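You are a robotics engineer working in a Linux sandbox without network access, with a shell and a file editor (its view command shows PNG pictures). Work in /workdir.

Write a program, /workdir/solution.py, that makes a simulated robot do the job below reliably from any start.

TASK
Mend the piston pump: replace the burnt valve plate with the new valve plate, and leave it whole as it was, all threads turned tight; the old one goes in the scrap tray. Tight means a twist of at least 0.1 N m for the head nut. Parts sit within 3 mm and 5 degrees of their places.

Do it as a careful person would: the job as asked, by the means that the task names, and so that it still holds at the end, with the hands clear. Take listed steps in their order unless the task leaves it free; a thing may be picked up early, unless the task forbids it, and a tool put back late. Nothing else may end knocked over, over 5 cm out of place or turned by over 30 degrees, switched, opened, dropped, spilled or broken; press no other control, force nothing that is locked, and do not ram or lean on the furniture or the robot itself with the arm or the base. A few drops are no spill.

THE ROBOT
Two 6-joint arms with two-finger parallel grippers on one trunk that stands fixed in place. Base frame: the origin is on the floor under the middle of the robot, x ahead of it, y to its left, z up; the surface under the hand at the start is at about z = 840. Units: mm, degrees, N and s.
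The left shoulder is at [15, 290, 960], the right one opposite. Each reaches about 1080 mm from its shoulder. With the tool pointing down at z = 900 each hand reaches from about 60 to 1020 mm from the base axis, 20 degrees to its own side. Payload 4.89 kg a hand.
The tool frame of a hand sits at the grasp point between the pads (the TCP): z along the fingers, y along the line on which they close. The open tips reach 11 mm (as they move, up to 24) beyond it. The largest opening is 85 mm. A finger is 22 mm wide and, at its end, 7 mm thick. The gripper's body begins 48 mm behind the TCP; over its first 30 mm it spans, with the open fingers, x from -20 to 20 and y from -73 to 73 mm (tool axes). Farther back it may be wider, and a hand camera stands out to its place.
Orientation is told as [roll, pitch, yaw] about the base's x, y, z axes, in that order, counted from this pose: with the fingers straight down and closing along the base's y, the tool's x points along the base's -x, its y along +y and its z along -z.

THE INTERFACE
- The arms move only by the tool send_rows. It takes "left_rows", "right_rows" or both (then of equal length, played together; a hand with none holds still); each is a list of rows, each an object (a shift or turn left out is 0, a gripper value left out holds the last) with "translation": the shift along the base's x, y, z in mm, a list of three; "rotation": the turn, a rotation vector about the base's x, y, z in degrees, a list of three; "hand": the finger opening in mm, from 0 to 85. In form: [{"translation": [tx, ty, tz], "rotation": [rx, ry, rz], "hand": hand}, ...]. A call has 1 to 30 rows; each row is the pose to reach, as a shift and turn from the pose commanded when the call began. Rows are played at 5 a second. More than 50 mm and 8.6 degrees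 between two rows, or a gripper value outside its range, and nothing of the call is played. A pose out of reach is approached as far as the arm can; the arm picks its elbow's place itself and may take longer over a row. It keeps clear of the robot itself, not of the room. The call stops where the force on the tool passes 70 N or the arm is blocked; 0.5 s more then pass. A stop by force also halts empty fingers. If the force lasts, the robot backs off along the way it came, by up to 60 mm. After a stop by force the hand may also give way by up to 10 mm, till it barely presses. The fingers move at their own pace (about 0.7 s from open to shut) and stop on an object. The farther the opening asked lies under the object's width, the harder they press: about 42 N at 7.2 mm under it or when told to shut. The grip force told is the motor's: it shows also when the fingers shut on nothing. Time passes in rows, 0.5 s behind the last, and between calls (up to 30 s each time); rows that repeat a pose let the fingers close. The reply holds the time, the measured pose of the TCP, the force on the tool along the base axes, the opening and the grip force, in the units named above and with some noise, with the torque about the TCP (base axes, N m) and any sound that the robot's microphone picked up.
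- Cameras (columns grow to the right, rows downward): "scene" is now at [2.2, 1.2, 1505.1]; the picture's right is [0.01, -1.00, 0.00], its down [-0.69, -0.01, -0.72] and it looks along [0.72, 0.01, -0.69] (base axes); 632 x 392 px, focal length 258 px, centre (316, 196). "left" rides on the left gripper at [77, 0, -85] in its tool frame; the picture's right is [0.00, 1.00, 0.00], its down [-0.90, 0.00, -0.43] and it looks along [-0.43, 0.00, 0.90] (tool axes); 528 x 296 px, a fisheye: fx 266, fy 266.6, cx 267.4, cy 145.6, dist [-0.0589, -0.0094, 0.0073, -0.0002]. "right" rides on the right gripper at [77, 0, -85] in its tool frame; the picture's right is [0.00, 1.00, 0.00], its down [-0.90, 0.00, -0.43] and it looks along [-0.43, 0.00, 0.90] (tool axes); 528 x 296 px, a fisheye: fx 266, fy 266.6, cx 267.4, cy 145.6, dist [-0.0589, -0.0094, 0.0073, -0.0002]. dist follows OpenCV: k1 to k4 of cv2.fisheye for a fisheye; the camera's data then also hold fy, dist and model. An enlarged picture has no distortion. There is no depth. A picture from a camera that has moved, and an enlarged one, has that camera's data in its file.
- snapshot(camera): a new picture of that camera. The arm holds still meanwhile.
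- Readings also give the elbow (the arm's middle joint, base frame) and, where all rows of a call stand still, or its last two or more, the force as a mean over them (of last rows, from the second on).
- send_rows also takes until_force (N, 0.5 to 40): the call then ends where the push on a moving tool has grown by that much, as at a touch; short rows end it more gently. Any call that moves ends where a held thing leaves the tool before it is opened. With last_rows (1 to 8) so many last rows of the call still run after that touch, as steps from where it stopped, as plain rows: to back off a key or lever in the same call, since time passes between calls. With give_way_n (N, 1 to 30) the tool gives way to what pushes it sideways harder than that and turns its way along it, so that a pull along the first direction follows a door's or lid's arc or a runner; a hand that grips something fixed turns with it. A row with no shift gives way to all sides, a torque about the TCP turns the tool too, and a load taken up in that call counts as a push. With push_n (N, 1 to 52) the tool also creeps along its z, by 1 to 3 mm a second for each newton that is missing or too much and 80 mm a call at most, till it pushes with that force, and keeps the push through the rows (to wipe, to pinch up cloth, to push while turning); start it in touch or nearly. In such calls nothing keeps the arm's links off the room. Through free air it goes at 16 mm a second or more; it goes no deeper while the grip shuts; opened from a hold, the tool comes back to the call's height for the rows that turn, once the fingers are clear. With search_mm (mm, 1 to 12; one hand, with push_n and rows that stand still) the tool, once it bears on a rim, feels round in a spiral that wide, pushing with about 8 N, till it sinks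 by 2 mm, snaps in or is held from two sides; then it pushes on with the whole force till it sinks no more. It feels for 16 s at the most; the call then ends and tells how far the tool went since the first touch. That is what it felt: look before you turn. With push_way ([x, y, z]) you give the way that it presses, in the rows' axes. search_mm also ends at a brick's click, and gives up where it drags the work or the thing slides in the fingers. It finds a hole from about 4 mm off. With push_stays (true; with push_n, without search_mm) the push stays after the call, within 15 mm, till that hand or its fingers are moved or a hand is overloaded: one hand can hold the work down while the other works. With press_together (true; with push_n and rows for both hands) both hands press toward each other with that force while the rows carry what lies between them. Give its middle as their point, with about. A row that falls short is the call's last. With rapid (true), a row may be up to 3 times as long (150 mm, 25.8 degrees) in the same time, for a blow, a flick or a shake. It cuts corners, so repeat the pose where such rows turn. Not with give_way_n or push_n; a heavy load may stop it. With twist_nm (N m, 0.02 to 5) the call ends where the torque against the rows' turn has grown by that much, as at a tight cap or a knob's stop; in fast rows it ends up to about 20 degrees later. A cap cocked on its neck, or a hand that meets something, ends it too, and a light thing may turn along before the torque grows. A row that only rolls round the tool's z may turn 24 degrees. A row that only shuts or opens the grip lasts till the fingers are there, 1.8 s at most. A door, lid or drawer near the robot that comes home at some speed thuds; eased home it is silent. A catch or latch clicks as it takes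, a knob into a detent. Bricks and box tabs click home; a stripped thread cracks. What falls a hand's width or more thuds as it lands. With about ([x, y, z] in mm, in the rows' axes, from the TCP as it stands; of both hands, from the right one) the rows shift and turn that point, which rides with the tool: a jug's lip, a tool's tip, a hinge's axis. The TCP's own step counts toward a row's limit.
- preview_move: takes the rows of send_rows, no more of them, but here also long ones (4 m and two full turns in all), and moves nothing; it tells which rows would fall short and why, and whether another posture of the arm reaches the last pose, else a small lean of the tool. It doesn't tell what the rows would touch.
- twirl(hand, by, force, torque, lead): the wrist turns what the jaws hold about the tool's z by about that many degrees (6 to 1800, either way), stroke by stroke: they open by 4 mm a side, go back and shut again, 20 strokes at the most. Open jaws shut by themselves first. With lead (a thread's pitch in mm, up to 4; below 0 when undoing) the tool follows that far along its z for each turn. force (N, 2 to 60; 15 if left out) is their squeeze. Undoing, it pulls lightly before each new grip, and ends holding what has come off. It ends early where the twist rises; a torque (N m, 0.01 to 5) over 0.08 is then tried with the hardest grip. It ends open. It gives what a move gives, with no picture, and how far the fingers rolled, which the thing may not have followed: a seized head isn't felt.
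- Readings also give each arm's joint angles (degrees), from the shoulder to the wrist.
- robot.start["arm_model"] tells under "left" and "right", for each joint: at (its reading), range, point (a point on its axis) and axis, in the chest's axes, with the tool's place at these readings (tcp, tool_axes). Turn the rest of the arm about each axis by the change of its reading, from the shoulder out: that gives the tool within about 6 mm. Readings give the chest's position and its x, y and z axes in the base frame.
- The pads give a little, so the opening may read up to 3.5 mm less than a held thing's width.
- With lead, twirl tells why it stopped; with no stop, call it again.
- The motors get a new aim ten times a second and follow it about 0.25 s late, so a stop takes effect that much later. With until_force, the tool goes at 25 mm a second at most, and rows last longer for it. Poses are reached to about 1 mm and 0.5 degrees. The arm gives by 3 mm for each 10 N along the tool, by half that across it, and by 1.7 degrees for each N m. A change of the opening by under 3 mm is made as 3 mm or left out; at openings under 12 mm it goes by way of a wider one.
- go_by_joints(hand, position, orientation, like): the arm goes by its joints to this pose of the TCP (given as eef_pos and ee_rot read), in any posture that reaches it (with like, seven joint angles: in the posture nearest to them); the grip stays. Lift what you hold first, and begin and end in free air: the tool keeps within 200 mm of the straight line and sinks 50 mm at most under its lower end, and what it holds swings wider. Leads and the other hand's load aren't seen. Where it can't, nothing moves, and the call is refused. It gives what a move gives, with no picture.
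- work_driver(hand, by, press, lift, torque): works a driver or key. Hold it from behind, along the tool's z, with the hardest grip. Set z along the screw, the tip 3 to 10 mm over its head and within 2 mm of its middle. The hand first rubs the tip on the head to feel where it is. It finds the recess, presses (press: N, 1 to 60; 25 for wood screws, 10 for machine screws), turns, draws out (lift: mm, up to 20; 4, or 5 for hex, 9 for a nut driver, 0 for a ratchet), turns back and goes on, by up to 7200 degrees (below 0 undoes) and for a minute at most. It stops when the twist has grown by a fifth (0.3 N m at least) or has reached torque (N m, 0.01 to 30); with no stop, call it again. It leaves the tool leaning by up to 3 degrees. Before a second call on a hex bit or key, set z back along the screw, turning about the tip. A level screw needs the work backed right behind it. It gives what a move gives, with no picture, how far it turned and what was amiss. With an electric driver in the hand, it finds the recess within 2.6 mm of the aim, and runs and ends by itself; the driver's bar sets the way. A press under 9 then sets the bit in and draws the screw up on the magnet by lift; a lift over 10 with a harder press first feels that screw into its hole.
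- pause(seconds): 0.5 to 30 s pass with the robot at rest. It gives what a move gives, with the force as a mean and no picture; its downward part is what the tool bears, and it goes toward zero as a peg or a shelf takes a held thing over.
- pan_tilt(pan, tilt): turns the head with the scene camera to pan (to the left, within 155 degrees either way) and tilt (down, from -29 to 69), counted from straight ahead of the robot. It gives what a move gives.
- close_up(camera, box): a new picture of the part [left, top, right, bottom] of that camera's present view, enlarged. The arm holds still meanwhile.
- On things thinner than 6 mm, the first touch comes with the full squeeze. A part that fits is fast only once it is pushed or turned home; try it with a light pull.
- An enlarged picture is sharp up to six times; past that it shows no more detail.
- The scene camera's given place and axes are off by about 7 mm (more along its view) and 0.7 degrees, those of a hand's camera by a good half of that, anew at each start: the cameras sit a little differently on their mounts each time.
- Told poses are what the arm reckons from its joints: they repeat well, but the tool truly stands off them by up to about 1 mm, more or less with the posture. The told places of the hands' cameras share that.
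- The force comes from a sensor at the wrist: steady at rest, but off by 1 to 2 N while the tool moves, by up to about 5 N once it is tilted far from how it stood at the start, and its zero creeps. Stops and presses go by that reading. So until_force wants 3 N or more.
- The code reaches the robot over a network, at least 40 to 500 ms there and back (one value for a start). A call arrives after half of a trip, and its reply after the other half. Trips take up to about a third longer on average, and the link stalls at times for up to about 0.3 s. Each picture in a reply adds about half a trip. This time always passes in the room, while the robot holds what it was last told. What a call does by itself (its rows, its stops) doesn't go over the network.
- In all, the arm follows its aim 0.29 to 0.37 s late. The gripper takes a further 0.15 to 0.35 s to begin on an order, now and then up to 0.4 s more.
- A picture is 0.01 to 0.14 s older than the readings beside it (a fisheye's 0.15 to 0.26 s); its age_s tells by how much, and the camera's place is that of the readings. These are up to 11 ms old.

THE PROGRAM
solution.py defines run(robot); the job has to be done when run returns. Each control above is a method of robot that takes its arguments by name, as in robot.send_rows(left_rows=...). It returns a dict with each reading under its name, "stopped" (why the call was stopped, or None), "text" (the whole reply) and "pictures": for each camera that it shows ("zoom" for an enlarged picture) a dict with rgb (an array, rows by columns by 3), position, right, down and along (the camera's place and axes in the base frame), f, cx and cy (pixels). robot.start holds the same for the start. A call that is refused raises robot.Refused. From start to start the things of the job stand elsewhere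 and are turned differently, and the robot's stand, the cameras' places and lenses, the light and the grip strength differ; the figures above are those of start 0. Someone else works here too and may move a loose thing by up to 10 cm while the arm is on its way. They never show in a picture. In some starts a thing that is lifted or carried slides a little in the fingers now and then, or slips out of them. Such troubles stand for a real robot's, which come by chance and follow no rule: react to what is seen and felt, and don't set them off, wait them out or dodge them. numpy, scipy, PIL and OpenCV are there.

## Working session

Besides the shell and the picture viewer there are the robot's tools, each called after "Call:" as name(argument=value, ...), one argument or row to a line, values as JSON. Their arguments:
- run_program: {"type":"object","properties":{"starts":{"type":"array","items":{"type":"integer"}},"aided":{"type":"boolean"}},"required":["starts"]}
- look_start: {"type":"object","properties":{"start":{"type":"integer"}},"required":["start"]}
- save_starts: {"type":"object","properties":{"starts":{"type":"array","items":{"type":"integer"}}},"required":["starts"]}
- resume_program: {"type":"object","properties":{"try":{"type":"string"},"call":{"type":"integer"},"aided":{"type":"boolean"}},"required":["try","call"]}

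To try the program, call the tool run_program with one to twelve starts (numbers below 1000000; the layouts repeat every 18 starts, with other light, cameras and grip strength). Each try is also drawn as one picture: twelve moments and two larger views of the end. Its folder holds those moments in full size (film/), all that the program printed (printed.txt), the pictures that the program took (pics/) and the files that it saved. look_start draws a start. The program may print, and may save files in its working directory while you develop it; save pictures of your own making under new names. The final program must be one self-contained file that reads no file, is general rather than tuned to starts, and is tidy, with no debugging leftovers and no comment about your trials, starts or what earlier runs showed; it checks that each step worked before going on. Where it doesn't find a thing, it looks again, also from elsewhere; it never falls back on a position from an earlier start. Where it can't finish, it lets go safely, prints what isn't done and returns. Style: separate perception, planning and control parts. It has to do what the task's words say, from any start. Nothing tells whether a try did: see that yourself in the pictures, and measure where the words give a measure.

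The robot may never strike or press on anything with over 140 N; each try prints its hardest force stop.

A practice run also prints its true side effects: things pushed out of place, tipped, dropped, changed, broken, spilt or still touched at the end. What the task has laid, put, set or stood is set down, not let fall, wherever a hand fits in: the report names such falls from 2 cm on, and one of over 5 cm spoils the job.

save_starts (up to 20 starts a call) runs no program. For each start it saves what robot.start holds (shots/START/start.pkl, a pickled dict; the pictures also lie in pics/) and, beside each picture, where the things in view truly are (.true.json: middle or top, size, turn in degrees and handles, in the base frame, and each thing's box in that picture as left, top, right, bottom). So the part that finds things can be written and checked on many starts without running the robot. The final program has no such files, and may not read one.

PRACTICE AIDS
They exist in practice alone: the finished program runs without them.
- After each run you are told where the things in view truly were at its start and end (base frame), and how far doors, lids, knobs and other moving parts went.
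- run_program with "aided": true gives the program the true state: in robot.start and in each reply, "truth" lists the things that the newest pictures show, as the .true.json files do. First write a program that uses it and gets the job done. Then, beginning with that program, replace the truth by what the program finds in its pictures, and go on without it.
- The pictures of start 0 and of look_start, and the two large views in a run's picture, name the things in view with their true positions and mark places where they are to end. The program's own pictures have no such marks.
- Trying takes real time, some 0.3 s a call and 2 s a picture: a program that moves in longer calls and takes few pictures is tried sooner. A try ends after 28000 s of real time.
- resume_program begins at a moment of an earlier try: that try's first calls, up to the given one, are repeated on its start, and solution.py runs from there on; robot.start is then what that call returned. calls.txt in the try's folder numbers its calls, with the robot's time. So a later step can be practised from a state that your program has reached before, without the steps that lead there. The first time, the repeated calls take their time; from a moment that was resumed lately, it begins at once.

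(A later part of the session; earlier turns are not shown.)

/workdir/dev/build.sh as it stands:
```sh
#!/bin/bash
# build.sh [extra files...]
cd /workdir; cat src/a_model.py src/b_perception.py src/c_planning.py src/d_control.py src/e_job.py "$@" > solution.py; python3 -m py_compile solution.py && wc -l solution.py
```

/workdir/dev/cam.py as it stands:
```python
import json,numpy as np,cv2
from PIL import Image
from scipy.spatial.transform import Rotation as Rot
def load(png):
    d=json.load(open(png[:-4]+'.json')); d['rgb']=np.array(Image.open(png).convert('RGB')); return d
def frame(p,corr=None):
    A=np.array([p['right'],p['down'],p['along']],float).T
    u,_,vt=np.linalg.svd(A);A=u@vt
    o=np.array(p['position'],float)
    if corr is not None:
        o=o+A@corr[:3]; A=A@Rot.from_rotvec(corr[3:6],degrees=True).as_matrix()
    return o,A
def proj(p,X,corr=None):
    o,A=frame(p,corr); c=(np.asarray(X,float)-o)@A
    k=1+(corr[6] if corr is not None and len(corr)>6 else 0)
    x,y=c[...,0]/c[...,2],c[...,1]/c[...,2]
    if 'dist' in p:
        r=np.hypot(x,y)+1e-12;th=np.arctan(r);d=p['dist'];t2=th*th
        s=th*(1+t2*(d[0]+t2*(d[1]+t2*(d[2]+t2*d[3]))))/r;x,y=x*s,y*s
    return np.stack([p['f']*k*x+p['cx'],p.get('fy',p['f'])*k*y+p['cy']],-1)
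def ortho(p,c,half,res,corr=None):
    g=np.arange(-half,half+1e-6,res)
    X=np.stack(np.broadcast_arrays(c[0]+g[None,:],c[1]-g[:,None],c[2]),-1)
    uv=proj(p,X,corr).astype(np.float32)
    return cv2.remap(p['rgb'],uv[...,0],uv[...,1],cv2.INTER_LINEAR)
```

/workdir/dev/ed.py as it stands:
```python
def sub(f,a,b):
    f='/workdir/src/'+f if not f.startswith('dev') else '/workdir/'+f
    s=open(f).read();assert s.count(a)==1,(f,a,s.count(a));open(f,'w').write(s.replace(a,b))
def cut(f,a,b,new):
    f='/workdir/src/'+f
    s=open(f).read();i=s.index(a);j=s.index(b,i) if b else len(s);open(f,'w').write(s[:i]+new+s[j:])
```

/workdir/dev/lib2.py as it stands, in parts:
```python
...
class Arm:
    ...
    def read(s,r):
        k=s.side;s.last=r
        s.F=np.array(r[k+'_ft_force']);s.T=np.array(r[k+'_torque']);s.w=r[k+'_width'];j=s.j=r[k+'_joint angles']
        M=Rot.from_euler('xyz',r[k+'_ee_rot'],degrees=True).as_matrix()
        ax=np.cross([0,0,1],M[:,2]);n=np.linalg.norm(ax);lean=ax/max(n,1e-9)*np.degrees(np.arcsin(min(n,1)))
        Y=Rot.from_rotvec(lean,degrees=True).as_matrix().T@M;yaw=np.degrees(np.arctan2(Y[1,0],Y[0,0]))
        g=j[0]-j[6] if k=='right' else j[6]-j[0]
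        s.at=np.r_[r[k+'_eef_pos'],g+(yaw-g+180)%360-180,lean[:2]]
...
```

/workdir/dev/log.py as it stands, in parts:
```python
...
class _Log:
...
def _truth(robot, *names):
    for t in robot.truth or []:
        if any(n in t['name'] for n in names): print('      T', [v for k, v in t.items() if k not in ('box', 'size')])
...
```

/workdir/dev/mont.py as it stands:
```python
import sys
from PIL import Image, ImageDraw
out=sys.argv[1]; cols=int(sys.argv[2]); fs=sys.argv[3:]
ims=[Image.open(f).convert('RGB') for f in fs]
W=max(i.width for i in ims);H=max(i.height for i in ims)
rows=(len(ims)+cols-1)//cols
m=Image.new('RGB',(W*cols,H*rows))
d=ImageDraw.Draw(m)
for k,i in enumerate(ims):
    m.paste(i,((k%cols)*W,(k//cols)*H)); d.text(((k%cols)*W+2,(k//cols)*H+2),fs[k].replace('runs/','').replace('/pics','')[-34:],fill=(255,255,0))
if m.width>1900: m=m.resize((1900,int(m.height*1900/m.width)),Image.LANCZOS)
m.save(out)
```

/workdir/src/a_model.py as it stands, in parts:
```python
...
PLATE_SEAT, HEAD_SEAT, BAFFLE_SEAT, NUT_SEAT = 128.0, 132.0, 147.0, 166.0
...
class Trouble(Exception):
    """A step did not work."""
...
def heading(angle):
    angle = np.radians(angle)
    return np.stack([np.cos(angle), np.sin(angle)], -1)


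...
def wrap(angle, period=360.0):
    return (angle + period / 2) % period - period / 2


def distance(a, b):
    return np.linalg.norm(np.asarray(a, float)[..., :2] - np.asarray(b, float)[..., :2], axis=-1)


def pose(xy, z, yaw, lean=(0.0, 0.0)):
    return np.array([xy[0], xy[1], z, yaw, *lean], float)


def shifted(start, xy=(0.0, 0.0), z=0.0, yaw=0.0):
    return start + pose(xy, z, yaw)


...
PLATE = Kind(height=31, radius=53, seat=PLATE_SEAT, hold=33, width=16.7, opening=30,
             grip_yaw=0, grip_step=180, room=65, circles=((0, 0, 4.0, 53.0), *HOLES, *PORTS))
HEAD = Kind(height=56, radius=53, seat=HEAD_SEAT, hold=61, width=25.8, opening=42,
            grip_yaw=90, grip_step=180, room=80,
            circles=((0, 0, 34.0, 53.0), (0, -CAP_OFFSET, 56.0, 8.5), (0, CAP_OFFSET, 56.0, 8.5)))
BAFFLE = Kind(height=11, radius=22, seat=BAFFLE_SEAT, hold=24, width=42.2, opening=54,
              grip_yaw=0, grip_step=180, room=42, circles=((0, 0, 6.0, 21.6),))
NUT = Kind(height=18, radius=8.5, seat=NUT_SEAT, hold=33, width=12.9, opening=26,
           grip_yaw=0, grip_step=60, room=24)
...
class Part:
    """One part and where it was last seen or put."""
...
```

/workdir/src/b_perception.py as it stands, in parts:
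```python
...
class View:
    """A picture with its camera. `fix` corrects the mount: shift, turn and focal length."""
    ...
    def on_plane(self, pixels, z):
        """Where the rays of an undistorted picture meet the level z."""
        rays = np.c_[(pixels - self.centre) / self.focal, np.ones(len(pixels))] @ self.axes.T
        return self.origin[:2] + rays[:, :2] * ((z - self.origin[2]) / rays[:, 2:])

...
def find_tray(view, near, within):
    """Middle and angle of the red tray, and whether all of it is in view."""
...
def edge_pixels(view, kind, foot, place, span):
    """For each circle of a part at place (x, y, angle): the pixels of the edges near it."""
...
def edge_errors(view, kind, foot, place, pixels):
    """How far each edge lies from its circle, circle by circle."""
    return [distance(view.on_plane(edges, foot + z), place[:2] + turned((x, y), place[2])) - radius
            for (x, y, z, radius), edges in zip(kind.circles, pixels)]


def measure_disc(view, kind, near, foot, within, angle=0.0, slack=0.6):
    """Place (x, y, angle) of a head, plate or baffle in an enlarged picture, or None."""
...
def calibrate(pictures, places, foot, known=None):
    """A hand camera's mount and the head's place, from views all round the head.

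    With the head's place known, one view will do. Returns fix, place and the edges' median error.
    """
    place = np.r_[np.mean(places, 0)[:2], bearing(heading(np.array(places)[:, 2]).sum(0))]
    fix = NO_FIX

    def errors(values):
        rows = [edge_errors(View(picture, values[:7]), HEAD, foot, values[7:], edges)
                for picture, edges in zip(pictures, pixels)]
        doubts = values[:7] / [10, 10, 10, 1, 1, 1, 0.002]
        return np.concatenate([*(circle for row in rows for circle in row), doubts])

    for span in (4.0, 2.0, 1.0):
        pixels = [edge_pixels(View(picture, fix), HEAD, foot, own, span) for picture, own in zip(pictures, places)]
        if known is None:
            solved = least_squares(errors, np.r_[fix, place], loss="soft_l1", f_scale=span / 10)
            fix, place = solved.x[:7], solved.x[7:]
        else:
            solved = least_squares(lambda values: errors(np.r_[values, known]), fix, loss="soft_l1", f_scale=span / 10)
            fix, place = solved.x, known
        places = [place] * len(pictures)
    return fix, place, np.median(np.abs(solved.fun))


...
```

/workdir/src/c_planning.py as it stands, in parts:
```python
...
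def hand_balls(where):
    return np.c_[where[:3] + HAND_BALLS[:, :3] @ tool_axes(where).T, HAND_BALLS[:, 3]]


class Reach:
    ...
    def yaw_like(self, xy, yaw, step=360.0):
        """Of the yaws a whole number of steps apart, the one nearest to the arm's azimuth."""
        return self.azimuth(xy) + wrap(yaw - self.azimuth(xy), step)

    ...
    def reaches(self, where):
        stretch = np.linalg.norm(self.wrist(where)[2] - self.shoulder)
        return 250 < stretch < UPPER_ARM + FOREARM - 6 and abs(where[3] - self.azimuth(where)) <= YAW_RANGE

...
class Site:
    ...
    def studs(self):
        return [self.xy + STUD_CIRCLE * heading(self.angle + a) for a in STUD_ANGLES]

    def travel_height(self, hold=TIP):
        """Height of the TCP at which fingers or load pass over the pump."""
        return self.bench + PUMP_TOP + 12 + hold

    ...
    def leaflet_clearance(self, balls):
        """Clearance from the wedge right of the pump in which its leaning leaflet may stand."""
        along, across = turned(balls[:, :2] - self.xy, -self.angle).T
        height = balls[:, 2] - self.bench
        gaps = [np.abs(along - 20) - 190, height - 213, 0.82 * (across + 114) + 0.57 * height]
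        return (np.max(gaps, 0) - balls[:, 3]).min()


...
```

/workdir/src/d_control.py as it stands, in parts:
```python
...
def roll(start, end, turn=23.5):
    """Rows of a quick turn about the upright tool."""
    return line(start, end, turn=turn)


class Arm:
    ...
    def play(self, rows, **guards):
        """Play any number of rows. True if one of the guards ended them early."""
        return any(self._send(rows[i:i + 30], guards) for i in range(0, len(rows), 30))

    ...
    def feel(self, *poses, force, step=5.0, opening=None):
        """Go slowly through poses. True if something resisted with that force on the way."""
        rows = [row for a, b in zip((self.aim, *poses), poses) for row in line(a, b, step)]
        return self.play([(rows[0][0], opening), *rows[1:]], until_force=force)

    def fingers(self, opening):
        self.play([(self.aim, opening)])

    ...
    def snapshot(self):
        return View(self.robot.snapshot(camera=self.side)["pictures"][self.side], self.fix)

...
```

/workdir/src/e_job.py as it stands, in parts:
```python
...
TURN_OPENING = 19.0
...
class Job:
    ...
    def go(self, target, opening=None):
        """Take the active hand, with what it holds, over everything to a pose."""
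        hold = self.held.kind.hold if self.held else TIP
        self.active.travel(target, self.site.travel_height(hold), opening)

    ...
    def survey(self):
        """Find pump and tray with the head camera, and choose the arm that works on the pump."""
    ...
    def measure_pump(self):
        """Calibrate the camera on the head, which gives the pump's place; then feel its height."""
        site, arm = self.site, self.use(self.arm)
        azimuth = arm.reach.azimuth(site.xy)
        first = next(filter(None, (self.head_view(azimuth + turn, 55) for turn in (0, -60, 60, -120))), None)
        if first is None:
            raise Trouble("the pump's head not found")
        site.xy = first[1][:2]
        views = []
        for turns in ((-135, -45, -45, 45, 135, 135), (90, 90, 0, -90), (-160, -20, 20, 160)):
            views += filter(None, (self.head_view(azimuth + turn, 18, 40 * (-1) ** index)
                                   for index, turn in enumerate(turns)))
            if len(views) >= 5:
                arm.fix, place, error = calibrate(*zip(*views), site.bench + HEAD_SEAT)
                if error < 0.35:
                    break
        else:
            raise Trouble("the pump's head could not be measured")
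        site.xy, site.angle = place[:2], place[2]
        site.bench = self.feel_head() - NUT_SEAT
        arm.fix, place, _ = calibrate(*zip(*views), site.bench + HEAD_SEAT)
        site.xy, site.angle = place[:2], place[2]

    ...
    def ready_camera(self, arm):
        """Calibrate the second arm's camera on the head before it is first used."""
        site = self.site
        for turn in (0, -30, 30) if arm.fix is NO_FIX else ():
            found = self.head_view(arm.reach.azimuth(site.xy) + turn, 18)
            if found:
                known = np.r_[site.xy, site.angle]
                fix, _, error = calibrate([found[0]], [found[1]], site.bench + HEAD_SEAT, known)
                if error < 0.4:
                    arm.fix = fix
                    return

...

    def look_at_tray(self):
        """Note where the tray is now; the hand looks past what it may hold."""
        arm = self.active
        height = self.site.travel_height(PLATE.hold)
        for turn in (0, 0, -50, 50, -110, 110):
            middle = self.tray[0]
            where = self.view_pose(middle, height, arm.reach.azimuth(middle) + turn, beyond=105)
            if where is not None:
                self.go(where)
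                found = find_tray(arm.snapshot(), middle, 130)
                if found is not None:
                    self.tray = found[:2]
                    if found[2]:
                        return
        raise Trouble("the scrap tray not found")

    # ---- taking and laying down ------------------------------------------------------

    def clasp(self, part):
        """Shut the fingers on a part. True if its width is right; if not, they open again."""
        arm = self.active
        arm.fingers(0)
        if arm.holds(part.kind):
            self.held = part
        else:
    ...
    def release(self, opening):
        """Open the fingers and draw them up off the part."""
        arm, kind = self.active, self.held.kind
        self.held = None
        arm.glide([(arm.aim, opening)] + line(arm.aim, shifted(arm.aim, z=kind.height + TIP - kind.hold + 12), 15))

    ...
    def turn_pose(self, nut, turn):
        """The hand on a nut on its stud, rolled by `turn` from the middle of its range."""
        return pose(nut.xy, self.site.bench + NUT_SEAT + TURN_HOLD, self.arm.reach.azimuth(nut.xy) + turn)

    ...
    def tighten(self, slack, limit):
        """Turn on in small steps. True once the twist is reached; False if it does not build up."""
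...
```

```bash
cd /workdir && P=runs/019_start1/pics; python3 dev/mont.py pics/a.png 3 $P/192_zoom.png $P/204_zoom.png $P/402_zoom.png $P/404_zoom.png $P/216_zoom.png $P/180_zoom.png; python3 dev/mont.py pics/b.png 2 $P/165_left.png $P/167_left.png $P/169_left.png $P/171_left.png; sed -n '/screw on/,$p' runs/019_start1/printed.txt | grep -v "T \[" | cut -c1-150 | sed 's/<screw_on//; s/<<lambda>//' | head -90
```

```text
== screw on a head nut
173 550.7 l move<travel<go 18 [455.6, -255.4, 1075.9] [0.1, -0.1, -22.3] F [0.5, 0.1, 0.4] Tz 0.02 w 84.8 0   real 677
174 552.2 l move<pick<take 4 [455.1, -255.2, 920.2] [0.0, 0.0, -22.4] F [0.3, -0.4, 1.8] Tz 0.0 w 84.8 0   real 678
175 close_up close_up<measure<pick {'camera': 'left', 'box': [223, 96, 312, 185]} real 679
    find_nuts [[455.23, -255.13], 839.0, 14] -> [[454.5, -255.5]] 0.0s
    measure_nut [[454.5, -255.5], 839.0] -> [455.6, -255.87, 37.56] 0.0s
176 555.1 l feel<reach_down<pick 10 [455.8, -256.0, 872.0] [0.0, 0.0, -22.4] F [0.4, -0.6, 0.9] Tz 0.01 w 26.4 0   real 681
177 556.6 l fingers<clasp<pick 1 [455.8, -256.0, 871.9] [0.0, 0.0, -22.4] F [0.2, -0.3, 1.2] Tz 0.01 w 12.7 31   real 682
178 558.0 l move<pick<take 3 [455.5, -255.6, 896.7] [0.1, 0.0, -22.4] F [0.4, -0.3, -0.3] Tz 0.0 w 12.7 31   real 684
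179 560.1 l move<pick<take 7 [455.5, -254.5, 1075.7] [0.1, 0.1, -22.4] F [0.2, -0.5, 0.5] Tz -0.01 w 12.7 31   real 687
180 566.8 l move<travel<go 30 [731.5, 2.5, 1076.4] [0.0, 0.2, 129.2] F [-0.2, -0.6, 0.7] Tz -0.01 w 12.7 31   real 694
181 568.3 l move<travel<go 4 [759.0, 28.4, 1061.5] [-0.1, 0.2, 130.2] F [0.0, -0.5, 0.8] Tz 0.0 w 12.7 31   real 696
182 570.7 l feel<start_thread 9 [758.8, 28.4, 1045.6] [0.0, 0.2, 130.2] F [0.4, -0.6, 1.3] Tz 0.02 w 12.7 31 TOUCH  real 699
183 574.4 l start_thread 15 [758.7, 28.3, 1044.6] [-0.2, 0.1, -169.9] F [-0.7, 0.2, -5.6] Tz 0.02 w 12.7 30   real 705
184 575.3 l start_thread 1 [758.6, 28.2, 1044.6] [-0.2, 0.1, -169.9] F [-1.9, 2.9, -1.6] Tz 0.0 w 12.7 30   real 706
185 580.0 l run_down 15 [758.7, 28.4, 1042.7] [0.2, 0.1, 130.4] F [0.1, -0.2, 1.0] Tz 0.01 w 19.2 0   real 710
186 581.4 l fingers<run_down 1 [758.7, 28.4, 1042.7] [0.1, 0.1, 130.3] F [0.5, 0.4, 0.9] Tz 0.01 w 12.7 31   real 711
187 584.7 l run_down 13 [758.9, 28.3, 1041.6] [-0.2, -0.1, -169.7] F [-0.1, 2.4, 0.4] Tz 0.02 w 12.7 30   real 716
188 588.6 l run_down 15 [758.9, 28.1, 1042.5] [0.0, -0.2, 130.5] F [0.1, -0.3, 0.8] Tz 0.01 w 19.2 0   real 719
189 589.9 l fingers<run_down 1 [758.9, 28.1, 1042.6] [0.0, -0.2, 130.5] F [-0.3, -0.7, 1.0] Tz 0.01 w 12.7 31   real 720
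190 593.6 l run_down 13 [758.7, 28.3, 1041.6] [-0.1, 0.2, -169.9] F [-1.2, 2.3, 1.0] Tz 0.01 w 12.7 31   real 726
191 597.7 l run_down 15 [758.8, 28.0, 1042.4] [0.0, -0.1, 130.5] F [0.3, 0.1, 0.7] Tz -0.01 w 19.2 0   real 730
192 599.1 l fingers<run_down 1 [758.9, 28.1, 1042.4] [0.0, -0.1, 130.5] F [0.4, 1.2, 0.9] Tz 0.01 w 12.7 31   real 731
193 604.4 l run_down 13 [759.0, 28.4, 1041.2] [-0.2, 0.1, -169.9] F [-0.7, 3.4, 0.2] Tz 0.02 w 12.7 31   real 739
194 608.5 l run_down 15 [759.0, 28.1, 1042.5] [0.1, 0.0, 130.4] F [0.4, -0.2, 0.3] Tz -0.01 w 19.2 0   real 742
195 609.8 l fingers<run_down 1 [759.0, 28.1, 1042.5] [0.1, 0.0, 130.3] F [0.5, 0.0, 0.7] Tz -0.02 w 12.7 31   real 744
196 614.7 l run_down 13 [759.1, 28.3, 1041.4] [-0.2, 0.1, -169.9] F [-0.1, 2.9, 1.0] Tz 0.03 w 12.7 31   real 751
197 618.8 l run_down 15 [759.0, 27.9, 1042.3] [0.1, 0.0, 130.6] F [-0.3, -0.3, 0.3] Tz 0.0 w 19.2 0   real 755
198 620.2 l fingers<run_down 1 [759.1, 28.0, 1042.3] [0.1, 0.0, 130.5] F [0.2, 0.1, 0.8] Tz 0.0 w 12.7 31   real 756
199 624.7 l run_down 13 [759.3, 28.4, 1041.3] [-0.2, 0.0, -170.0] F [-0.8, 2.9, 0.7] Tz 0.0 w 12.7 31   real 765
200 628.6 l run_down 15 [759.1, 27.8, 1042.3] [0.0, -0.1, 130.5] F [0.8, -0.5, 0.2] Tz 0.01 w 19.2 0   real 769
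201 629.7 l fingers<run_down 1 [759.2, 27.9, 1042.3] [0.0, -0.1, 130.5] F [0.8, 0.4, 0.6] Tz 0.02 w 12.7 31   real 771
202 633.1 l run_down 13 [759.4, 28.3, 1041.3] [-0.2, 0.0, -170.1] F [-1.0, 3.2, 0.9] Tz 0.02 w 12.7 31   real 779
203 637.2 l run_down 15 [759.4, 28.0, 1042.4] [0.1, -0.1, 130.4] F [0.2, -0.9, 0.3] Tz 0.0 w 19.2 0   real 783
204 638.6 l fingers<run_down 1 [759.3, 27.9, 1042.5] [0.2, -0.1, 130.3] F [-0.3, -1.0, 0.2] Tz -0.02 w 12.7 30   real 785
205 642.4 l run_down 30 [758.6, 27.6, 1042.3] [0.2, 0.0, 72.9] F [-0.6, 0.0, 0.8] Tz -0.08 w 12.7 31 stopped in row 11 (left hand): 
206 643.8 l tighten<run_down 3 [758.6, 27.6, 1042.3] [0.1, 0.0, 70.9] F [1.1, 0.3, 0.6] Tz 0.07 w 12.7 30   real 798
207 645.1 l tighten<run_down 3 [758.5, 27.6, 1042.3] [0.1, 0.0, 68.5] F [0.1, 0.0, 1.1] Tz 0.09 w 12.7 31   real 802
208 646.4 l tighten<run_down 3 [758.5, 27.6, 1042.3] [0.1, -0.1, 66.0] F [0.9, -0.3, 0.5] Tz 0.12 w 12.7 31   real 805
209 647.7 l tighten<run_down 3 [758.5, 27.6, 1042.3] [0.1, -0.1, 63.6] F [0.5, -0.5, 0.9] Tz 0.18 w 13.3 31   real 809
210 649.0 l tighten<run_down 3 [758.4, 27.6, 1042.3] [0.1, -0.1, 61.1] F [0.2, -0.7, 1.0] Tz 0.18 w 13.3 31   real 813
211 650.3 l tighten<run_down 3 [758.4, 27.6, 1042.3] [0.1, -0.1, 58.8] F [0.3, -0.7, 1.0] Tz 0.19 w 13.3 31   real 816
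212 651.6 l tighten<run_down 3 [758.4, 27.6, 1042.3] [0.1, -0.1, 55.9] F [-0.3, 0.0, 0.8] Tz 0.19 w 13.3 31   real 820
213 653.0 l tighten<run_down 3 [758.4, 27.7, 1042.3] [0.1, -0.1, 53.7] F [0.1, 0.1, 0.8] Tz 0.19 w 13.3 31   real 824
214 654.3 l tighten<run_down 3 [758.4, 27.7, 1042.3] [0.1, -0.1, 51.2] F [0.7, -0.8, 0.8] Tz 0.23 w 13.3 31   real 827
215 655.8 l release 3 [758.2, 27.8, 1064.2] [0.1, -0.1, 50.6] F [-0.2, 0.1, 0.4] Tz 0.0 w 19.2 0   real 829
== screw on a head nut
216 662.0 l move<travel<go 23 [395.5, -280.3, 1075.8] [-0.1, 0.1, -82.1] F [0.1, 0.0, 1.2] Tz 0.0 w 84.8 0   real 834
217 664.4 l move<pick<take 4 [395.4, -279.8, 920.1] [-0.1, 0.1, -82.1] F [0.6, 0.1, 0.4] Tz 0.01 w 84.8 0   real 835
218 close_up close_up<measure<pick {'camera': 'left', 'box': [223, 97, 311, 185]} real 836
    find_nuts [[395.23, -280.13], 839.0, 14] -> [[395.48, -280.39]] 0.0s
    measure_nut [[395.48, -280.39], 839.0] -> [395.73, -280.85, 37.7] 0.0s
219 667.3 l feel<reach_down<pick 10 [395.6, -281.0, 871.9] [-0.2, 0.1, -82.1] F [0.3, -0.1, 0.7] Tz 0.01 w 25.6 0   real 838
220 668.8 l fingers<clasp<pick 1 [395.6, -281.0, 871.9] [-0.1, 0.1, -82.1] F [0.4, -0.3, 0.6] Tz 0.01 w 12.7 31   real 839
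221 670.1 l move<pick<take 3 [395.4, -280.8, 897.2] [-0.2, 0.1, -82.1] F [0.3, -0.2, 1.0] Tz 0.0 w 12.7 31   real 841
222 672.2 l move<pick<take 7 [395.1, -279.6, 1076.2] [-0.2, 0.2, -82.1] F [0.4, -0.4, 0.3] Tz -0.01 w 12.7 31   real 844
223 679.2 l move<travel<go 30 [485.8, -206.2, 1076.0] [0.2, -0.2, 116.7] F [0.1, 0.4, 0.5] Tz 0.02 w 12.7 31   real 853
224 681.9 l move<travel<go 10 [696.8, -33.9, 1061.5] [0.1, 0.0, 124.2] F [-0.1, -0.5, 0.9] Tz 0.0 w 12.7 30   real 857
225 684.1 l feel<start_thread 9 [696.7, -33.8, 1045.7] [0.0, -0.2, 124.2] F [-0.5, 2.0, -2.4] Tz 0.02 w 12.7 31 TOUCH  real 860
226 687.8 l start_thread 15 [697.0, -33.7, 1044.9] [0.0, -0.3, -175.5] F [0.1, 0.0, -12.0] Tz 0.0 w 12.7 31   real 866
227 688.8 l start_thread 1 [697.0, -33.7, 1044.8] [0.1, -0.2, -175.4] F [-0.7, 0.0, -6.8] Tz -0.01 w 12.7 31   real 867
228 693.7 l run_down 15 [696.7, -33.9, 1043.7] [0.2, -0.3, 124.4] F [0.5, -0.5, 0.3] Tz 0.01 w 19.2 0   real 871
229 695.0 l fingers<run_down 1 [696.7, -33.9, 1043.8] [0.1, -0.3, 124.4] F [0.9, 0.1, 0.9] Tz 0.0 w 12.7 31   real 873
230 698.8 l run_down 13 [696.9, -33.7, 1042.5] [0.1, 0.0, -175.8] F [0.4, -0.1, 0.6] Tz 0.03 w 12.7 31   real 879
231 703.0 l run_down 15 [696.7, -33.7, 1043.9] [0.1, -0.1, 124.5] F [0.5, 0.0, 0.9] Tz 0.0 w 19.2 0   real 883
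232 704.3 l fingers<run_down 1 [696.7, -33.6, 1043.9] [0.1, -0.1, 124.4] F [0.6, 0.4, 1.2] Tz 0.0 w 12.7 31   real 884
233 708.8 l run_down 13 [696.8, -33.6, 1042.9] [0.1, -0.1, -175.7] F [0.9, -0.1, 0.9] Tz 0.03 w 12.7 31   real 890
234 712.7 l run_down 15 [696.6, -34.0, 1044.2] [-0.1, -0.1, 124.4] F [0.7, -0.1, 0.8] Tz -0.01 w 19.2 0   real 893
235 714.0 l fingers<run_down 1 [696.8, -33.8, 1044.2] [-0.2, -0.1, 124.4] F [1.3, 0.3, 0.7] Tz 0.0 w 12.7 31   real 895
236 718.9 l run_down 13 [696.8, -33.7, 1043.3] [0.0, -0.3, -175.6] F [0.3, 0.0, 0.6] Tz 0.02 w 12.7 31   real 902
237 723.1 l run_down 15 [696.8, -33.8, 1044.3] [0.2, -0.4, 124.4] F [0.3, -0.2, 0.4] Tz -0.01 w 19.2 0   real 905
238 724.4 l fingers<run_down 1 [696.9, -33.8, 1044.5] [0.2, -0.4, 124.3] F [1.4, -0.1, 0.1] Tz 0.0 w 12.7 31   real 907
239 728.7 l run_down 13 [696.8, -33.8, 1043.1] [0.2, -0.1, -175.6] F [0.2, 0.8, 0.1] Tz 0.02 w 12.7 30   real 913
240 733.0 l run_down 15 [696.8, -34.1, 1043.3] [0.2, -0.1, 124.4] F [0.5, -0.1, 0.4] Tz 0.0 w 19.2 0   real 917
241 734.5 l fingers<run_down 1 [697.0, -33.7, 1044.6] [0.2, -0.1, 124.4] F [1.5, 0.7, 1.5] Tz 0.01 w 12.7 31   real 919
242 738.6 l run_down 13 [696.8, -33.6, 1043.6] [0.0, -0.1, -175.8] F [0.3, 0.4, 3.5] Tz 0.02 w 12.7 31   real 926
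243 742.8 l run_down 15 [696.5, -33.8, 1044.0] [0.3, -0.3, 124.3] F [0.7, -0.5, 0.4] Tz 0.0 w 19.2 0   real 929
244 744.3 l fingers<run_down 1 [696.8, -33.6, 1044.0] [0.3, -0.3, 124.4] F [2.1, 1.0, 0.5] Tz 0.01 w 12.7 31   real 931
245 748.8 l run_down 13 [696.9, -33.6, 1042.9] [0.2, -0.3, -175.5] F [0.3, 0.5, 1.2] Tz 0.02 w 12.7 31   real 939
246 752.9 l run_down 15 [697.0, -33.8, 1044.1] [0.3, -0.2, 124.4] F [0.2, -0.4, 1.1] Tz 0.01 w 19.2 0   real 943
247 754.2 l fingers<run_down 1 [696.9, -33.8, 1044.1] [0.3, -0.2, 124.3] F [-0.1, 0.0, 0.9] Tz 0.01 w 12.7 31   real 944
248 758.0 l run_down 30 [696.7, -34.0, 1043.9] [0.3, -0.1, 50.4] F [0.8, 0.1, 1.0] Tz -0.07 w 12.7 30 stopped in row 14 (left hand):
249 759.3 l tighten<run_down 3 [696.7, -34.0, 1043.9] [0.3, -0.1, 48.4] F [0.5, -0.3, 1.2] Tz 0.1 w 12.7 31   real 956
250 760.6 l tighten<run_down 3 [696.7, -34.0, 1043.9] [0.3, -0.1, 46.0] F [0.7, 0.0, 0.6] Tz 0.11 w 13.3 31   real 960
251 762.0 l tighten<run_down 3 [696.7, -34.0, 1043.9] [0.3, -0.1, 43.7] F [0.2, 0.1, 1.2] Tz 0.14 w 13.3 31   real 963
252 763.3 l tighten<run_down 3 [696.7, -34.0, 1043.9] [0.3, -0.1, 41.1] F [0.9, -0.3, 0.2] Tz 0.18 w 13.3 31   real 967
253 764.6 l tighten<run_down 3 [696.7, -33.9, 1043.9] [0.3, -0.1, 38.7] F [0.2, 0.1, 0.9] Tz 0.2 w 13.3 30   real 971
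254 765.9 l tighten<run_down 3 [696.7, -33.9, 1043.9] [0.3, -0.1, 36.3] F [0.3, -0.9, 0.8] Tz 0.2 w 13.3 30   real 974
255 767.2 l tighten<run_down 3 [696.7, -33.9, 1043.9] [0.3, -0.1, 33.6] F [0.0, 0.2, 0.6] Tz 0.25 w 13.3 31   real 979
256 768.9 l release 3 [696.6, -33.8, 1065.3] [0.3, -0.1, 33.4] F [0.3, 0.2, 1.1] Tz 0.0 w 19.2 0   real 982
```

View /workdir/pics/a.png

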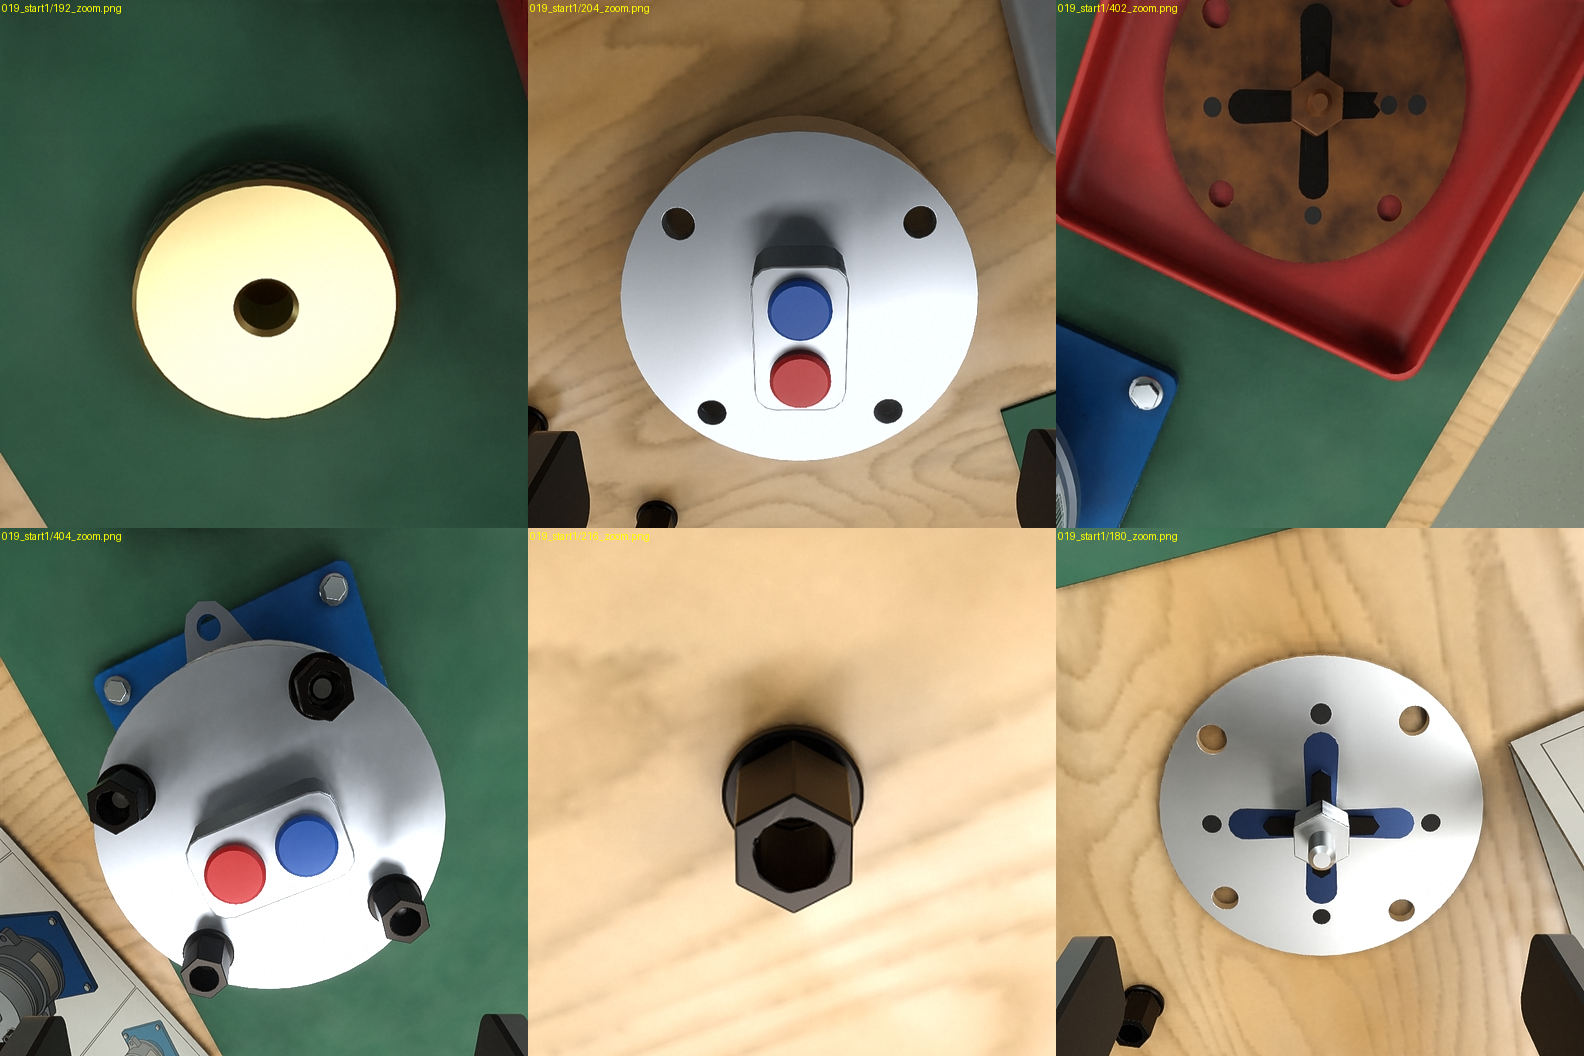

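View /workdir/pics/b.png

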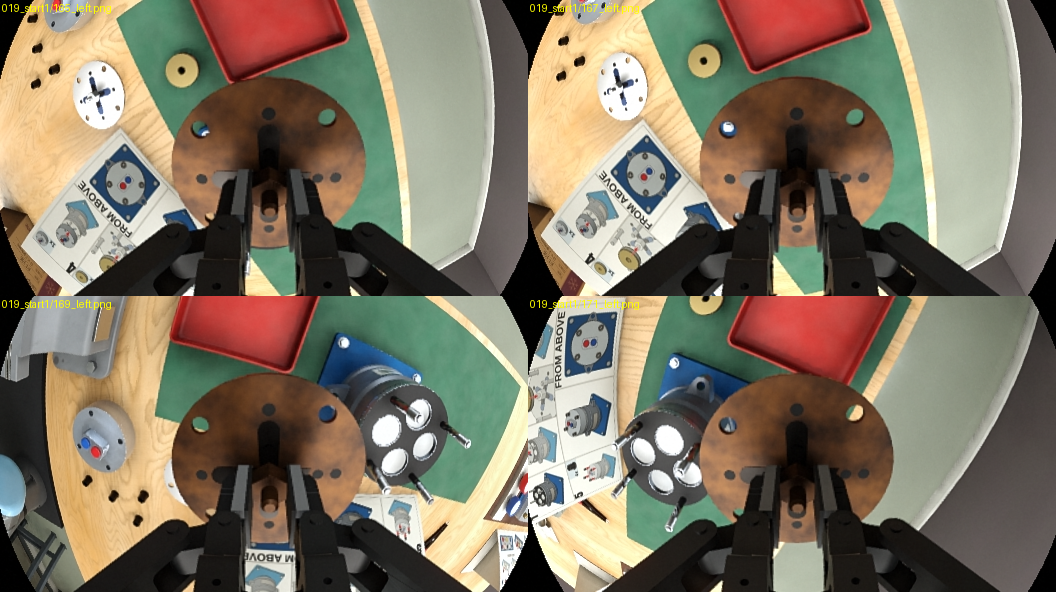

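```bash
cd /workdir && grep calibrate runs/019_start1/printed.txt | cut -c1-250; cat > /tmp/b.py <<'EOF'
import sys,glob,pickle,json,re,dataclasses;sys.path.insert(0,'dev')
from cam import load
exec(''.join(open(f'src/{n}.py').read() for n in ('a_model','b_perception','c_planning')))
l=[x for x in open('runs/019_start1/printed.txt') if 'calibrate' in x and '->' in x][-1]
fix=np.array(eval(l.split('->')[1].rsplit(' ',1)[0])[0]);fix[6]=0
v=View(load('runs/019_start1/pics/192_zoom.png'),fix)
g=v.picture['rgb'][...,0]>200
cs,_=cv2.findContours(g.astype(np.uint8),cv2.RETR_CCOMP,cv2.CHAIN_APPROX_NONE)
for c in sorted(cs,key=len)[::-1][:3]:
    for z in (847,852):
        p=v.on_plane(c[:,0].astype(float),z)
        r=least_squares(lambda q:distance(p,q[:2])-q[2],[575,-50,10]);print(len(c),z,r.x,np.abs(r.fun).max())
EOF
python3 /tmp/b.py
```

```text
    calibrate [972.0] -> [[-1.66, 5.18, -4.8, 0.62, 0.07, 0.24, 0.0], [725.24, -0.14, -0.09], 0.32] 0.2s
    calibrate [971.0] -> [[-1.68, 4.71, -3.89, 0.6, 0.07, 0.23, 0.0], [725.23, -0.13, -0.1], 0.32] 0.2s
694 847 [577.72040514 -51.11240148  21.76191594] 0.26117754444123165
694 852 [575.46940775 -50.2175221   21.07079438] 0.25288299287822014
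179 847 [577.73780214 -51.1208508    5.64721065] 0.10706591650312092
179 852 [575.48625224 -50.22570309   5.46786481] 0.10366568444888191
```

```bash
cd /workdir && grep -h calibrate runs/01[78]*/printed.txt | cut -c1-200; cat > /tmp/b.py <<'EOF'
import sys,glob,pickle,json,re,dataclasses;sys.path.insert(0,'dev')
from cam import load
exec(''.join(open(f'src/{n}.py').read() for n in ('a_model','b_perception','c_planning')))
for run,C in (('019_start1',(725,0)),('018_start12',(725,-100)),('017_start1',(725,0))):
    ps=[load(f) for f in sorted(glob.glob(f'runs/{run}/pics/*zoom.png'))[1:7]]
    pl=[measure_disc(View(p),HEAD,np.array(C,float),972,18,slack=2.5) for p in ps]
    print(np.round(pl,1).tolist())
    fix,place,e=calibrate(ps,pl,972);print(run,fix.round(3),place.round(2),e)
    for p in ps:
        v=View(p,fix);er=edge_errors(v,HEAD,972,place,edge_pixels(v,HEAD,972,place,1.0))
        print('  ',[(len(x),round(np.median(x),2),round(np.median(abs(x-np.median(x))),2)) for x in er])
EOF
python3 /tmp/b.py | sed 's/np.float64//g'
```

```text
    calibrate [972.0] -> [[-2.23, 4.27, -4.28, 0.44, 0.02, 0.7, -0.0], [724.75, 0.56, -0.82], 0.19] 0.2s
    calibrate [970.8] -> [[-2.25, 3.77, -3.18, 0.44, 0.04, 0.64, -0.0], [724.75, 0.56, -0.68], 0.17] 0.2s
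    calibrate [972.0] -> [[-0.47, 1.5, -2.85, 0.71, -0.05, 0.58, 0.0], [725.24, -100.17, -0.63], 0.18] 0.1s
    calibrate [971.7] -> [[-0.48, 1.36, -2.57, 0.71, -0.05, 0.6, 0.0], [725.24, -100.16, -0.63], 0.18] 0.1s
    calibrate [971.7, [725.24, -100.16, -0.63]] -> [[1.85, 3.85, 7.41, 0.77, 0.02, 0.07, 0.0], [725.24, -100.16, -0.63], 0.1] 0.0s
    calibrate [972.0] -> [[-1.21, 1.01, -3.01, 0.57, 0.25, -0.2, 0.0], [725.17, -100.26, 0.14], 0.18] 0.3s
    calibrate [971.7] -> [[-1.21, 0.87, -2.71, 0.57, 0.24, -0.2, 0.0], [725.17, -100.26, 0.15], 0.19] 0.2s
    calibrate [971.7, [725.17, -100.26, 0.15]] -> [[1.9, 3.42, 7.5, 0.76, 0.06, -0.15, 0.0], [725.17, -100.26, 0.15], 0.12] 0.0s
[[728.2, -3.1, 0.2], [723.7, 2.9, 0.0], [727.5, 4.4, -0.2], [721.9, -2.8, 0.3], [723.1, -4.2, -0.1], [727.3, -3.1, 0.7]]
019_start1 [-1.66   5.164 -4.797  0.611  0.068  0.238  0.   ] [ 7.2523e+02 -1.3000e-01 -9.0000e-02] 0.32074238384836207
   [(77, (-0.0), (0.7)), (24, (0.35), (0.55)), (24, (0.55), (0.35))]
   [(86, (0.2), (0.3)), (24, (0.25), (0.15)), (24, (0.3), (0.15))]
   [(84, (0.2), (0.2)), (24, (-0.0), (0.3)), (24, (0.05), (0.3))]
   [(80, (0.2), (0.3)), (24, (-0.05), (0.25)), (24, (-0.1), (0.4))]
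   [(87, (-0.2), (0.2)), (24, (0.1), (0.1)), (24, (0.0), (0.1))]
   [(86, (-0.0), (0.2)), (24, (0.35), (0.2)), (24, (0.3), (0.3))]
[[725.8, -101.4, -0.4], [726.3, -101.0, 0.4], [726.4, -99.6, 0.1], [726.1, -99.5, -0.1], [723.8, -101.0, 0.1], [724.6, -99.7, -0.1]]
018_start12 [-1.227e+00  9.860e-01 -3.030e+00  5.640e-01  2.500e-01 -2.030e-01
  2.000e-03] [ 7.2518e+02 -1.0026e+02  1.6000e-01] 0.177853134520646
   [(86, (-0.2), (0.2)), (24, (-0.0), (0.1)), (24, (0.2), (0.2))]
   [(85, (-0.0), (0.2)), (24, (0.0), (0.1)), (24, (0.1), (0.2))]
   [(86, (0.0), (0.1)), (24, (-0.0), (0.2)), (24, (0.0), (0.05))]
   [(84, (0.0), (0.1)), (24, (0.1), (0.1)), (24, (-0.0), (0.1))]
   [(83, (-0.1), (0.1)), (24, (0.1), (0.15)), (24, (0.15), (0.35))]
   [(86, (-0.2), (0.1)), (24, (0.0), (0.1)), (24, (0.1), (0.3))]Traceback (most recent call last):
  File "/tmp/b.py", line 7, in <module>
    print(np.round(pl,1).tolist())
          ~~~~~~~~^^^^^^
    return _wrapfunc(a, 'round', decimals=decimals, out=out)
    return _wrapit(obj, method, *args, **kwds)
    conv = _array_converter(obj)
ValueError: setting an array element with a sequence. The requested array has an inhomogeneous shape after 1 dimensions. The detected shape was (6,) + inhomogeneous part.
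```

```bash
cd /workdir && cat > /tmp/e5.py <<'EOF'
import sys;sys.path.insert(0,'/workdir/dev')
from ed import *
sub('a_model.py','circles=((0, 0, 6.0, 21.6),))','circles=((0, 0, 11.0, 21.1), (0, 0, 11.0, 5.4)))')
sub('b_perception.py',"Returns fix, place and the edges' median error.","Returns fix, place and how far the views disagree.")
sub('b_perception.py','for span in (4.0, 2.0, 1.0):','for span in (4.0, 2.0, 1.5):')
sub('b_perception.py','''    return fix, place, np.median(np.abs(solved.fun))
''','''    checks = [measure_disc(View(picture, fix), HEAD, place[:2], foot, 6) for picture in pictures]
    return fix, place, np.median([np.inf if own is None else distance(own, place) for own in checks])
''')
sub('e_job.py','if error < 0.35:','if error < 1.2:')
sub('e_job.py','if error < 0.4:','if error < 0.6:')
cut('e_job.py','    def look_at_tray','    # ---- taking and laying','''    def look_at_tray(self):
        """Note where the tray is now. It is viewed off to one side, where a held plate does not hide it."""
        arm, site = self.active, self.site
        for side in site.angle + np.array([0, 0, 90, 180, 45, 135]):
            xy = self.tray[0] + 230 * heading(side)
            where = pose(xy, site.travel_height(PLATE.hold), arm.reach.yaw_like(xy, side + 90, 180))
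            if arm.reach.reaches(where) and site.leaflet_clearance(hand_balls(where)) > 20:
                self.go(where)
                found = find_tray(arm.snapshot(), self.tray[0], 130)
                if found is not None:
                    self.tray = found[:2]
                    if found[2]:
                        return
        raise Trouble("the scrap tray not found")

''')
EOF
python3 /tmp/e5.py
cat > dev/test3.py <<'EOF'
def run(robot):
    robot=_Log(robot)
    job=Job(robot)
    job.survey();site=job.site;arm=job.arm
    job.look_at_tray()
    for i,stud in enumerate(site.studs()[:2]):
        nut=Part('head nut',NUT,stud,site.bench+NUT_SEAT,site.angle,True)
        p=job.turn_pose(nut,0);p=shifted(p,yaw=wrap(nut.angle-p[3],60))
        job.go(shifted(p,z=24),TURN_OPENING);arm.feel(p,force=6);slack=arm.twist;job.clasp(nut)
        if i==0:
            print('UNDO')
            for k in range(10): arm.play([(shifted(arm.aim,yaw=2.5),None)]*3)
            arm.play(roll(arm.aim,shifted(arm.aim,yaw=60)))
            print('REDO')
            arm.play(roll(arm.aim,shifted(arm.aim,yaw=-120),6),twist_nm=0.06)
            print(job.tighten(slack,-500))
            arm.fingers(19);robot.snapshot(camera=arm.side);_truth(robot,'nut');arm.play(roll(arm.aim,shifted(arm.aim,yaw=6)));arm.fingers(0)
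            print('UNDO')
            for k in range(14): arm.play([(shifted(arm.aim,yaw=2.5),None)]*3)
        else:
            print('OVER')
            for k in range(24): arm.play([(shifted(arm.aim,yaw=-2.5),None)]*3)
        job.release(19);robot.snapshot(camera=arm.side);_truth(robot,'nut')
EOF
dev/build.sh dev/log.py dev/test3.py
```

```text
1313 solution.py
```

Call:
run_program(
  starts=[12],
  aided=true,
)

```text
start 12: the program ran to its end; ended at 152 s after 93 calls; force stops 0; side effects: none; picture: runs/020_start12/film.png
truly, at the start (base frame, mm): valve plate middle [985.0, -28.0, 857.0], turned -62.0 degrees; pad head middle [725.0, -100.0, 1000.0], turned 180.0 degrees; head nut middle [697.0, -134.0, 1015.0], turned 180.0 degrees; head nut middle [753.0, -134.0, 1015.0], turned 180.0 degrees; head nut middle [759.0, -72.0, 1015.0], turned 180.0 degrees; head nut middle [691.0, -72.0, 1015.0], turned 180.0 degrees; burnt valve plate middle [725.0, -100.0, 983.0], turned 180.0 degrees; scrap top [542.0, -25.0, 846.0], turned 180.0 degrees; piston pump leaflet middle [731.0, -360.0, 947.0], turned -156.0 degrees; vice jaw middle [260.0, -90.0, 910.0], slid to 0.0 (shut 0.0, open 80.0); scrap tray middle [542.0, -25.0, 856.0], turned 180.0 degrees
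truly, at the end (base frame, mm): valve plate middle [985.0, -28.0, 857.0], turned -62.0 degrees; pad head middle [725.0, -100.0, 1000.0], turned 180.0 degrees; head nut middle [697.0, -134.0, 1015.0], turned 177.0 degrees; head nut middle [753.0, -134.0, 1015.0], turned -180.0 degrees; head nut middle [759.0, -72.0, 1015.0], turned -146.0 degrees; head nut middle [691.0, -72.0, 1015.0], turned -180.0 degrees; burnt valve plate middle [725.0, -100.0, 983.0], turned 180.0 degrees; scrap top [542.0, -25.0, 846.0], turned 180.0 degrees; piston pump leaflet middle [731.0, -360.0, 947.0], turned -156.0 degrees; scrap tray middle [542.0, -25.0, 856.0], turned 180.0 degrees
truly, parts that move: vice jaw slides from 0 (shut) to 80 (open) mm: 0 at the start, 0 to 0 on the way, 0 at the end; spare ring pliers grip turns from 0 (shut) to 9 (open) degrees: -0 at the start, -0 to -0 on the way, -0 at the end
1, 0.6] Tz 0.16 w 14.1 24   real 250
73 122.7 r  3 [697.4, -134.0, 1042.9] [-0.1, -0.1, -14.4] F [0.1, 0.2, 0.3] Tz 0.18 w 14.1 24   real 255
74 124.2 r  3 [697.4, -134.0, 1042.9] [-0.1, -0.1, -16.8] F [-0.3, 0.1, 0.3] Tz 0.16 w 14.4 24   real 260
75 125.6 r  3 [697.4, -134.1, 1042.9] [-0.1, -0.1, -19.4] F [-0.2, 0.0, 0.7] Tz 0.13 w 14.4 24   real 265
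76 127.1 r  3 [697.3, -134.1, 1042.9] [-0.1, -0.1, -22.0] F [-0.1, 0.1, 0.7] Tz 0.13 w 14.8 24   real 270
77 128.6 r  3 [697.3, -134.1, 1042.9] [-0.1, -0.1, -24.4] F [0.2, -0.1, 0.8] Tz 0.11 w 14.8 24   real 274
78 130.1 r  3 [697.3, -134.1, 1042.9] [-0.1, -0.1, -26.9] F [0.0, 0.2, 0.8] Tz 0.1 w 14.8 24   real 278
79 131.6 r  3 [697.3, -134.2, 1042.9] [-0.1, -0.1, -29.5] F [0.2, -0.2, -0.2] Tz 0.09 w 14.8 23   real 283
80 133.1 r  3 [697.3, -134.2, 1042.9] [-0.1, -0.1, -32.1] F [0.1, -0.6, 0.1] Tz 0.08 w 14.8 24   real 287
81 134.6 r  3 [697.2, -134.2, 1042.9] [-0.1, -0.1, -34.7] F [0.4, 0.1, 0.4] Tz 0.07 w 14.8 24   real 293
82 136.1 r  3 [697.2, -134.2, 1042.9] [-0.1, -0.1, -37.3] F [0.5, 0.4, 0.5] Tz 0.05 w 14.8 24   real 298
83 137.5 r  3 [697.2, -134.2, 1042.9] [-0.1, -0.1, -39.5] F [0.6, 0.2, 0.5] Tz 0.03 w 14.8 24   real 303
84 139.0 r  3 [697.2, -134.2, 1042.9] [-0.1, -0.1, -42.0] F [-0.1, 0.4, 0.0] Tz 0.02 w 14.8 24   real 307
85 140.5 r  3 [697.1, -134.3, 1042.9] [-0.1, -0.1, -44.6] F [-0.2, 0.1, -0.3] Tz 0.0 w 14.8 24   real 312
86 142.0 r  3 [697.1, -134.3, 1042.9] [-0.1, -0.1, -47.3] F [-0.4, -0.3, 0.2] Tz -0.01 w 14.4 24   real 317
87 143.5 r  3 [697.1, -134.3, 1042.9] [-0.1, -0.1, -49.9] F [-0.2, 0.2, 0.7] Tz -0.04 w 14.4 24   real 321
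88 145.0 r  3 [697.1, -134.3, 1042.9] [-0.1, -0.1, -52.4] F [0.2, -0.1, 0.2] Tz -0.04 w 14.1 24   real 327
89 146.4 r  3 [697.1, -134.3, 1042.9] [-0.1, -0.1, -54.6] F [0.1, 0.3, 0.6] Tz -0.06 w 14.1 24   real 331
90 147.9 r  3 [697.1, -134.5, 1043.0] [-0.1, -0.1, -57.5] F [-0.3, 0.6, 0.4] Tz -0.08 w 13.7 24   real 336
91 149.4 r  3 [697.1, -134.6, 1043.0] [-0.1, -0.1, -59.7] F [0.4, 0.3, 0.8] Tz -0.1 w 13.3 24   real 341
92 151.1 r release 3 [697.1, -133.9, 1064.8] [-0.1, -0.1, -59.7] F [0.1, 0.6, 0.0] Tz 0.01 w 19.8 0   real 345
93 snapshot  {'camera': 'right'} real 346
      T ['head nut', [697.0, -134.0, 1015.0], 177.0, 0, [1006.0, 1024.0]]
      T ['head nut', [753.0, -134.0, 1015.0], -180.0, 0, [1006.0, 1024.0]]
      T ['head nut', [759.0, -72.0, 1015.0], -146.0, 0, [1006.0, 1024.0]]
      T ['head nut', [691.0, -72.0, 1015.0], -180.0, 0, [1006.0, 1024.0]]
```

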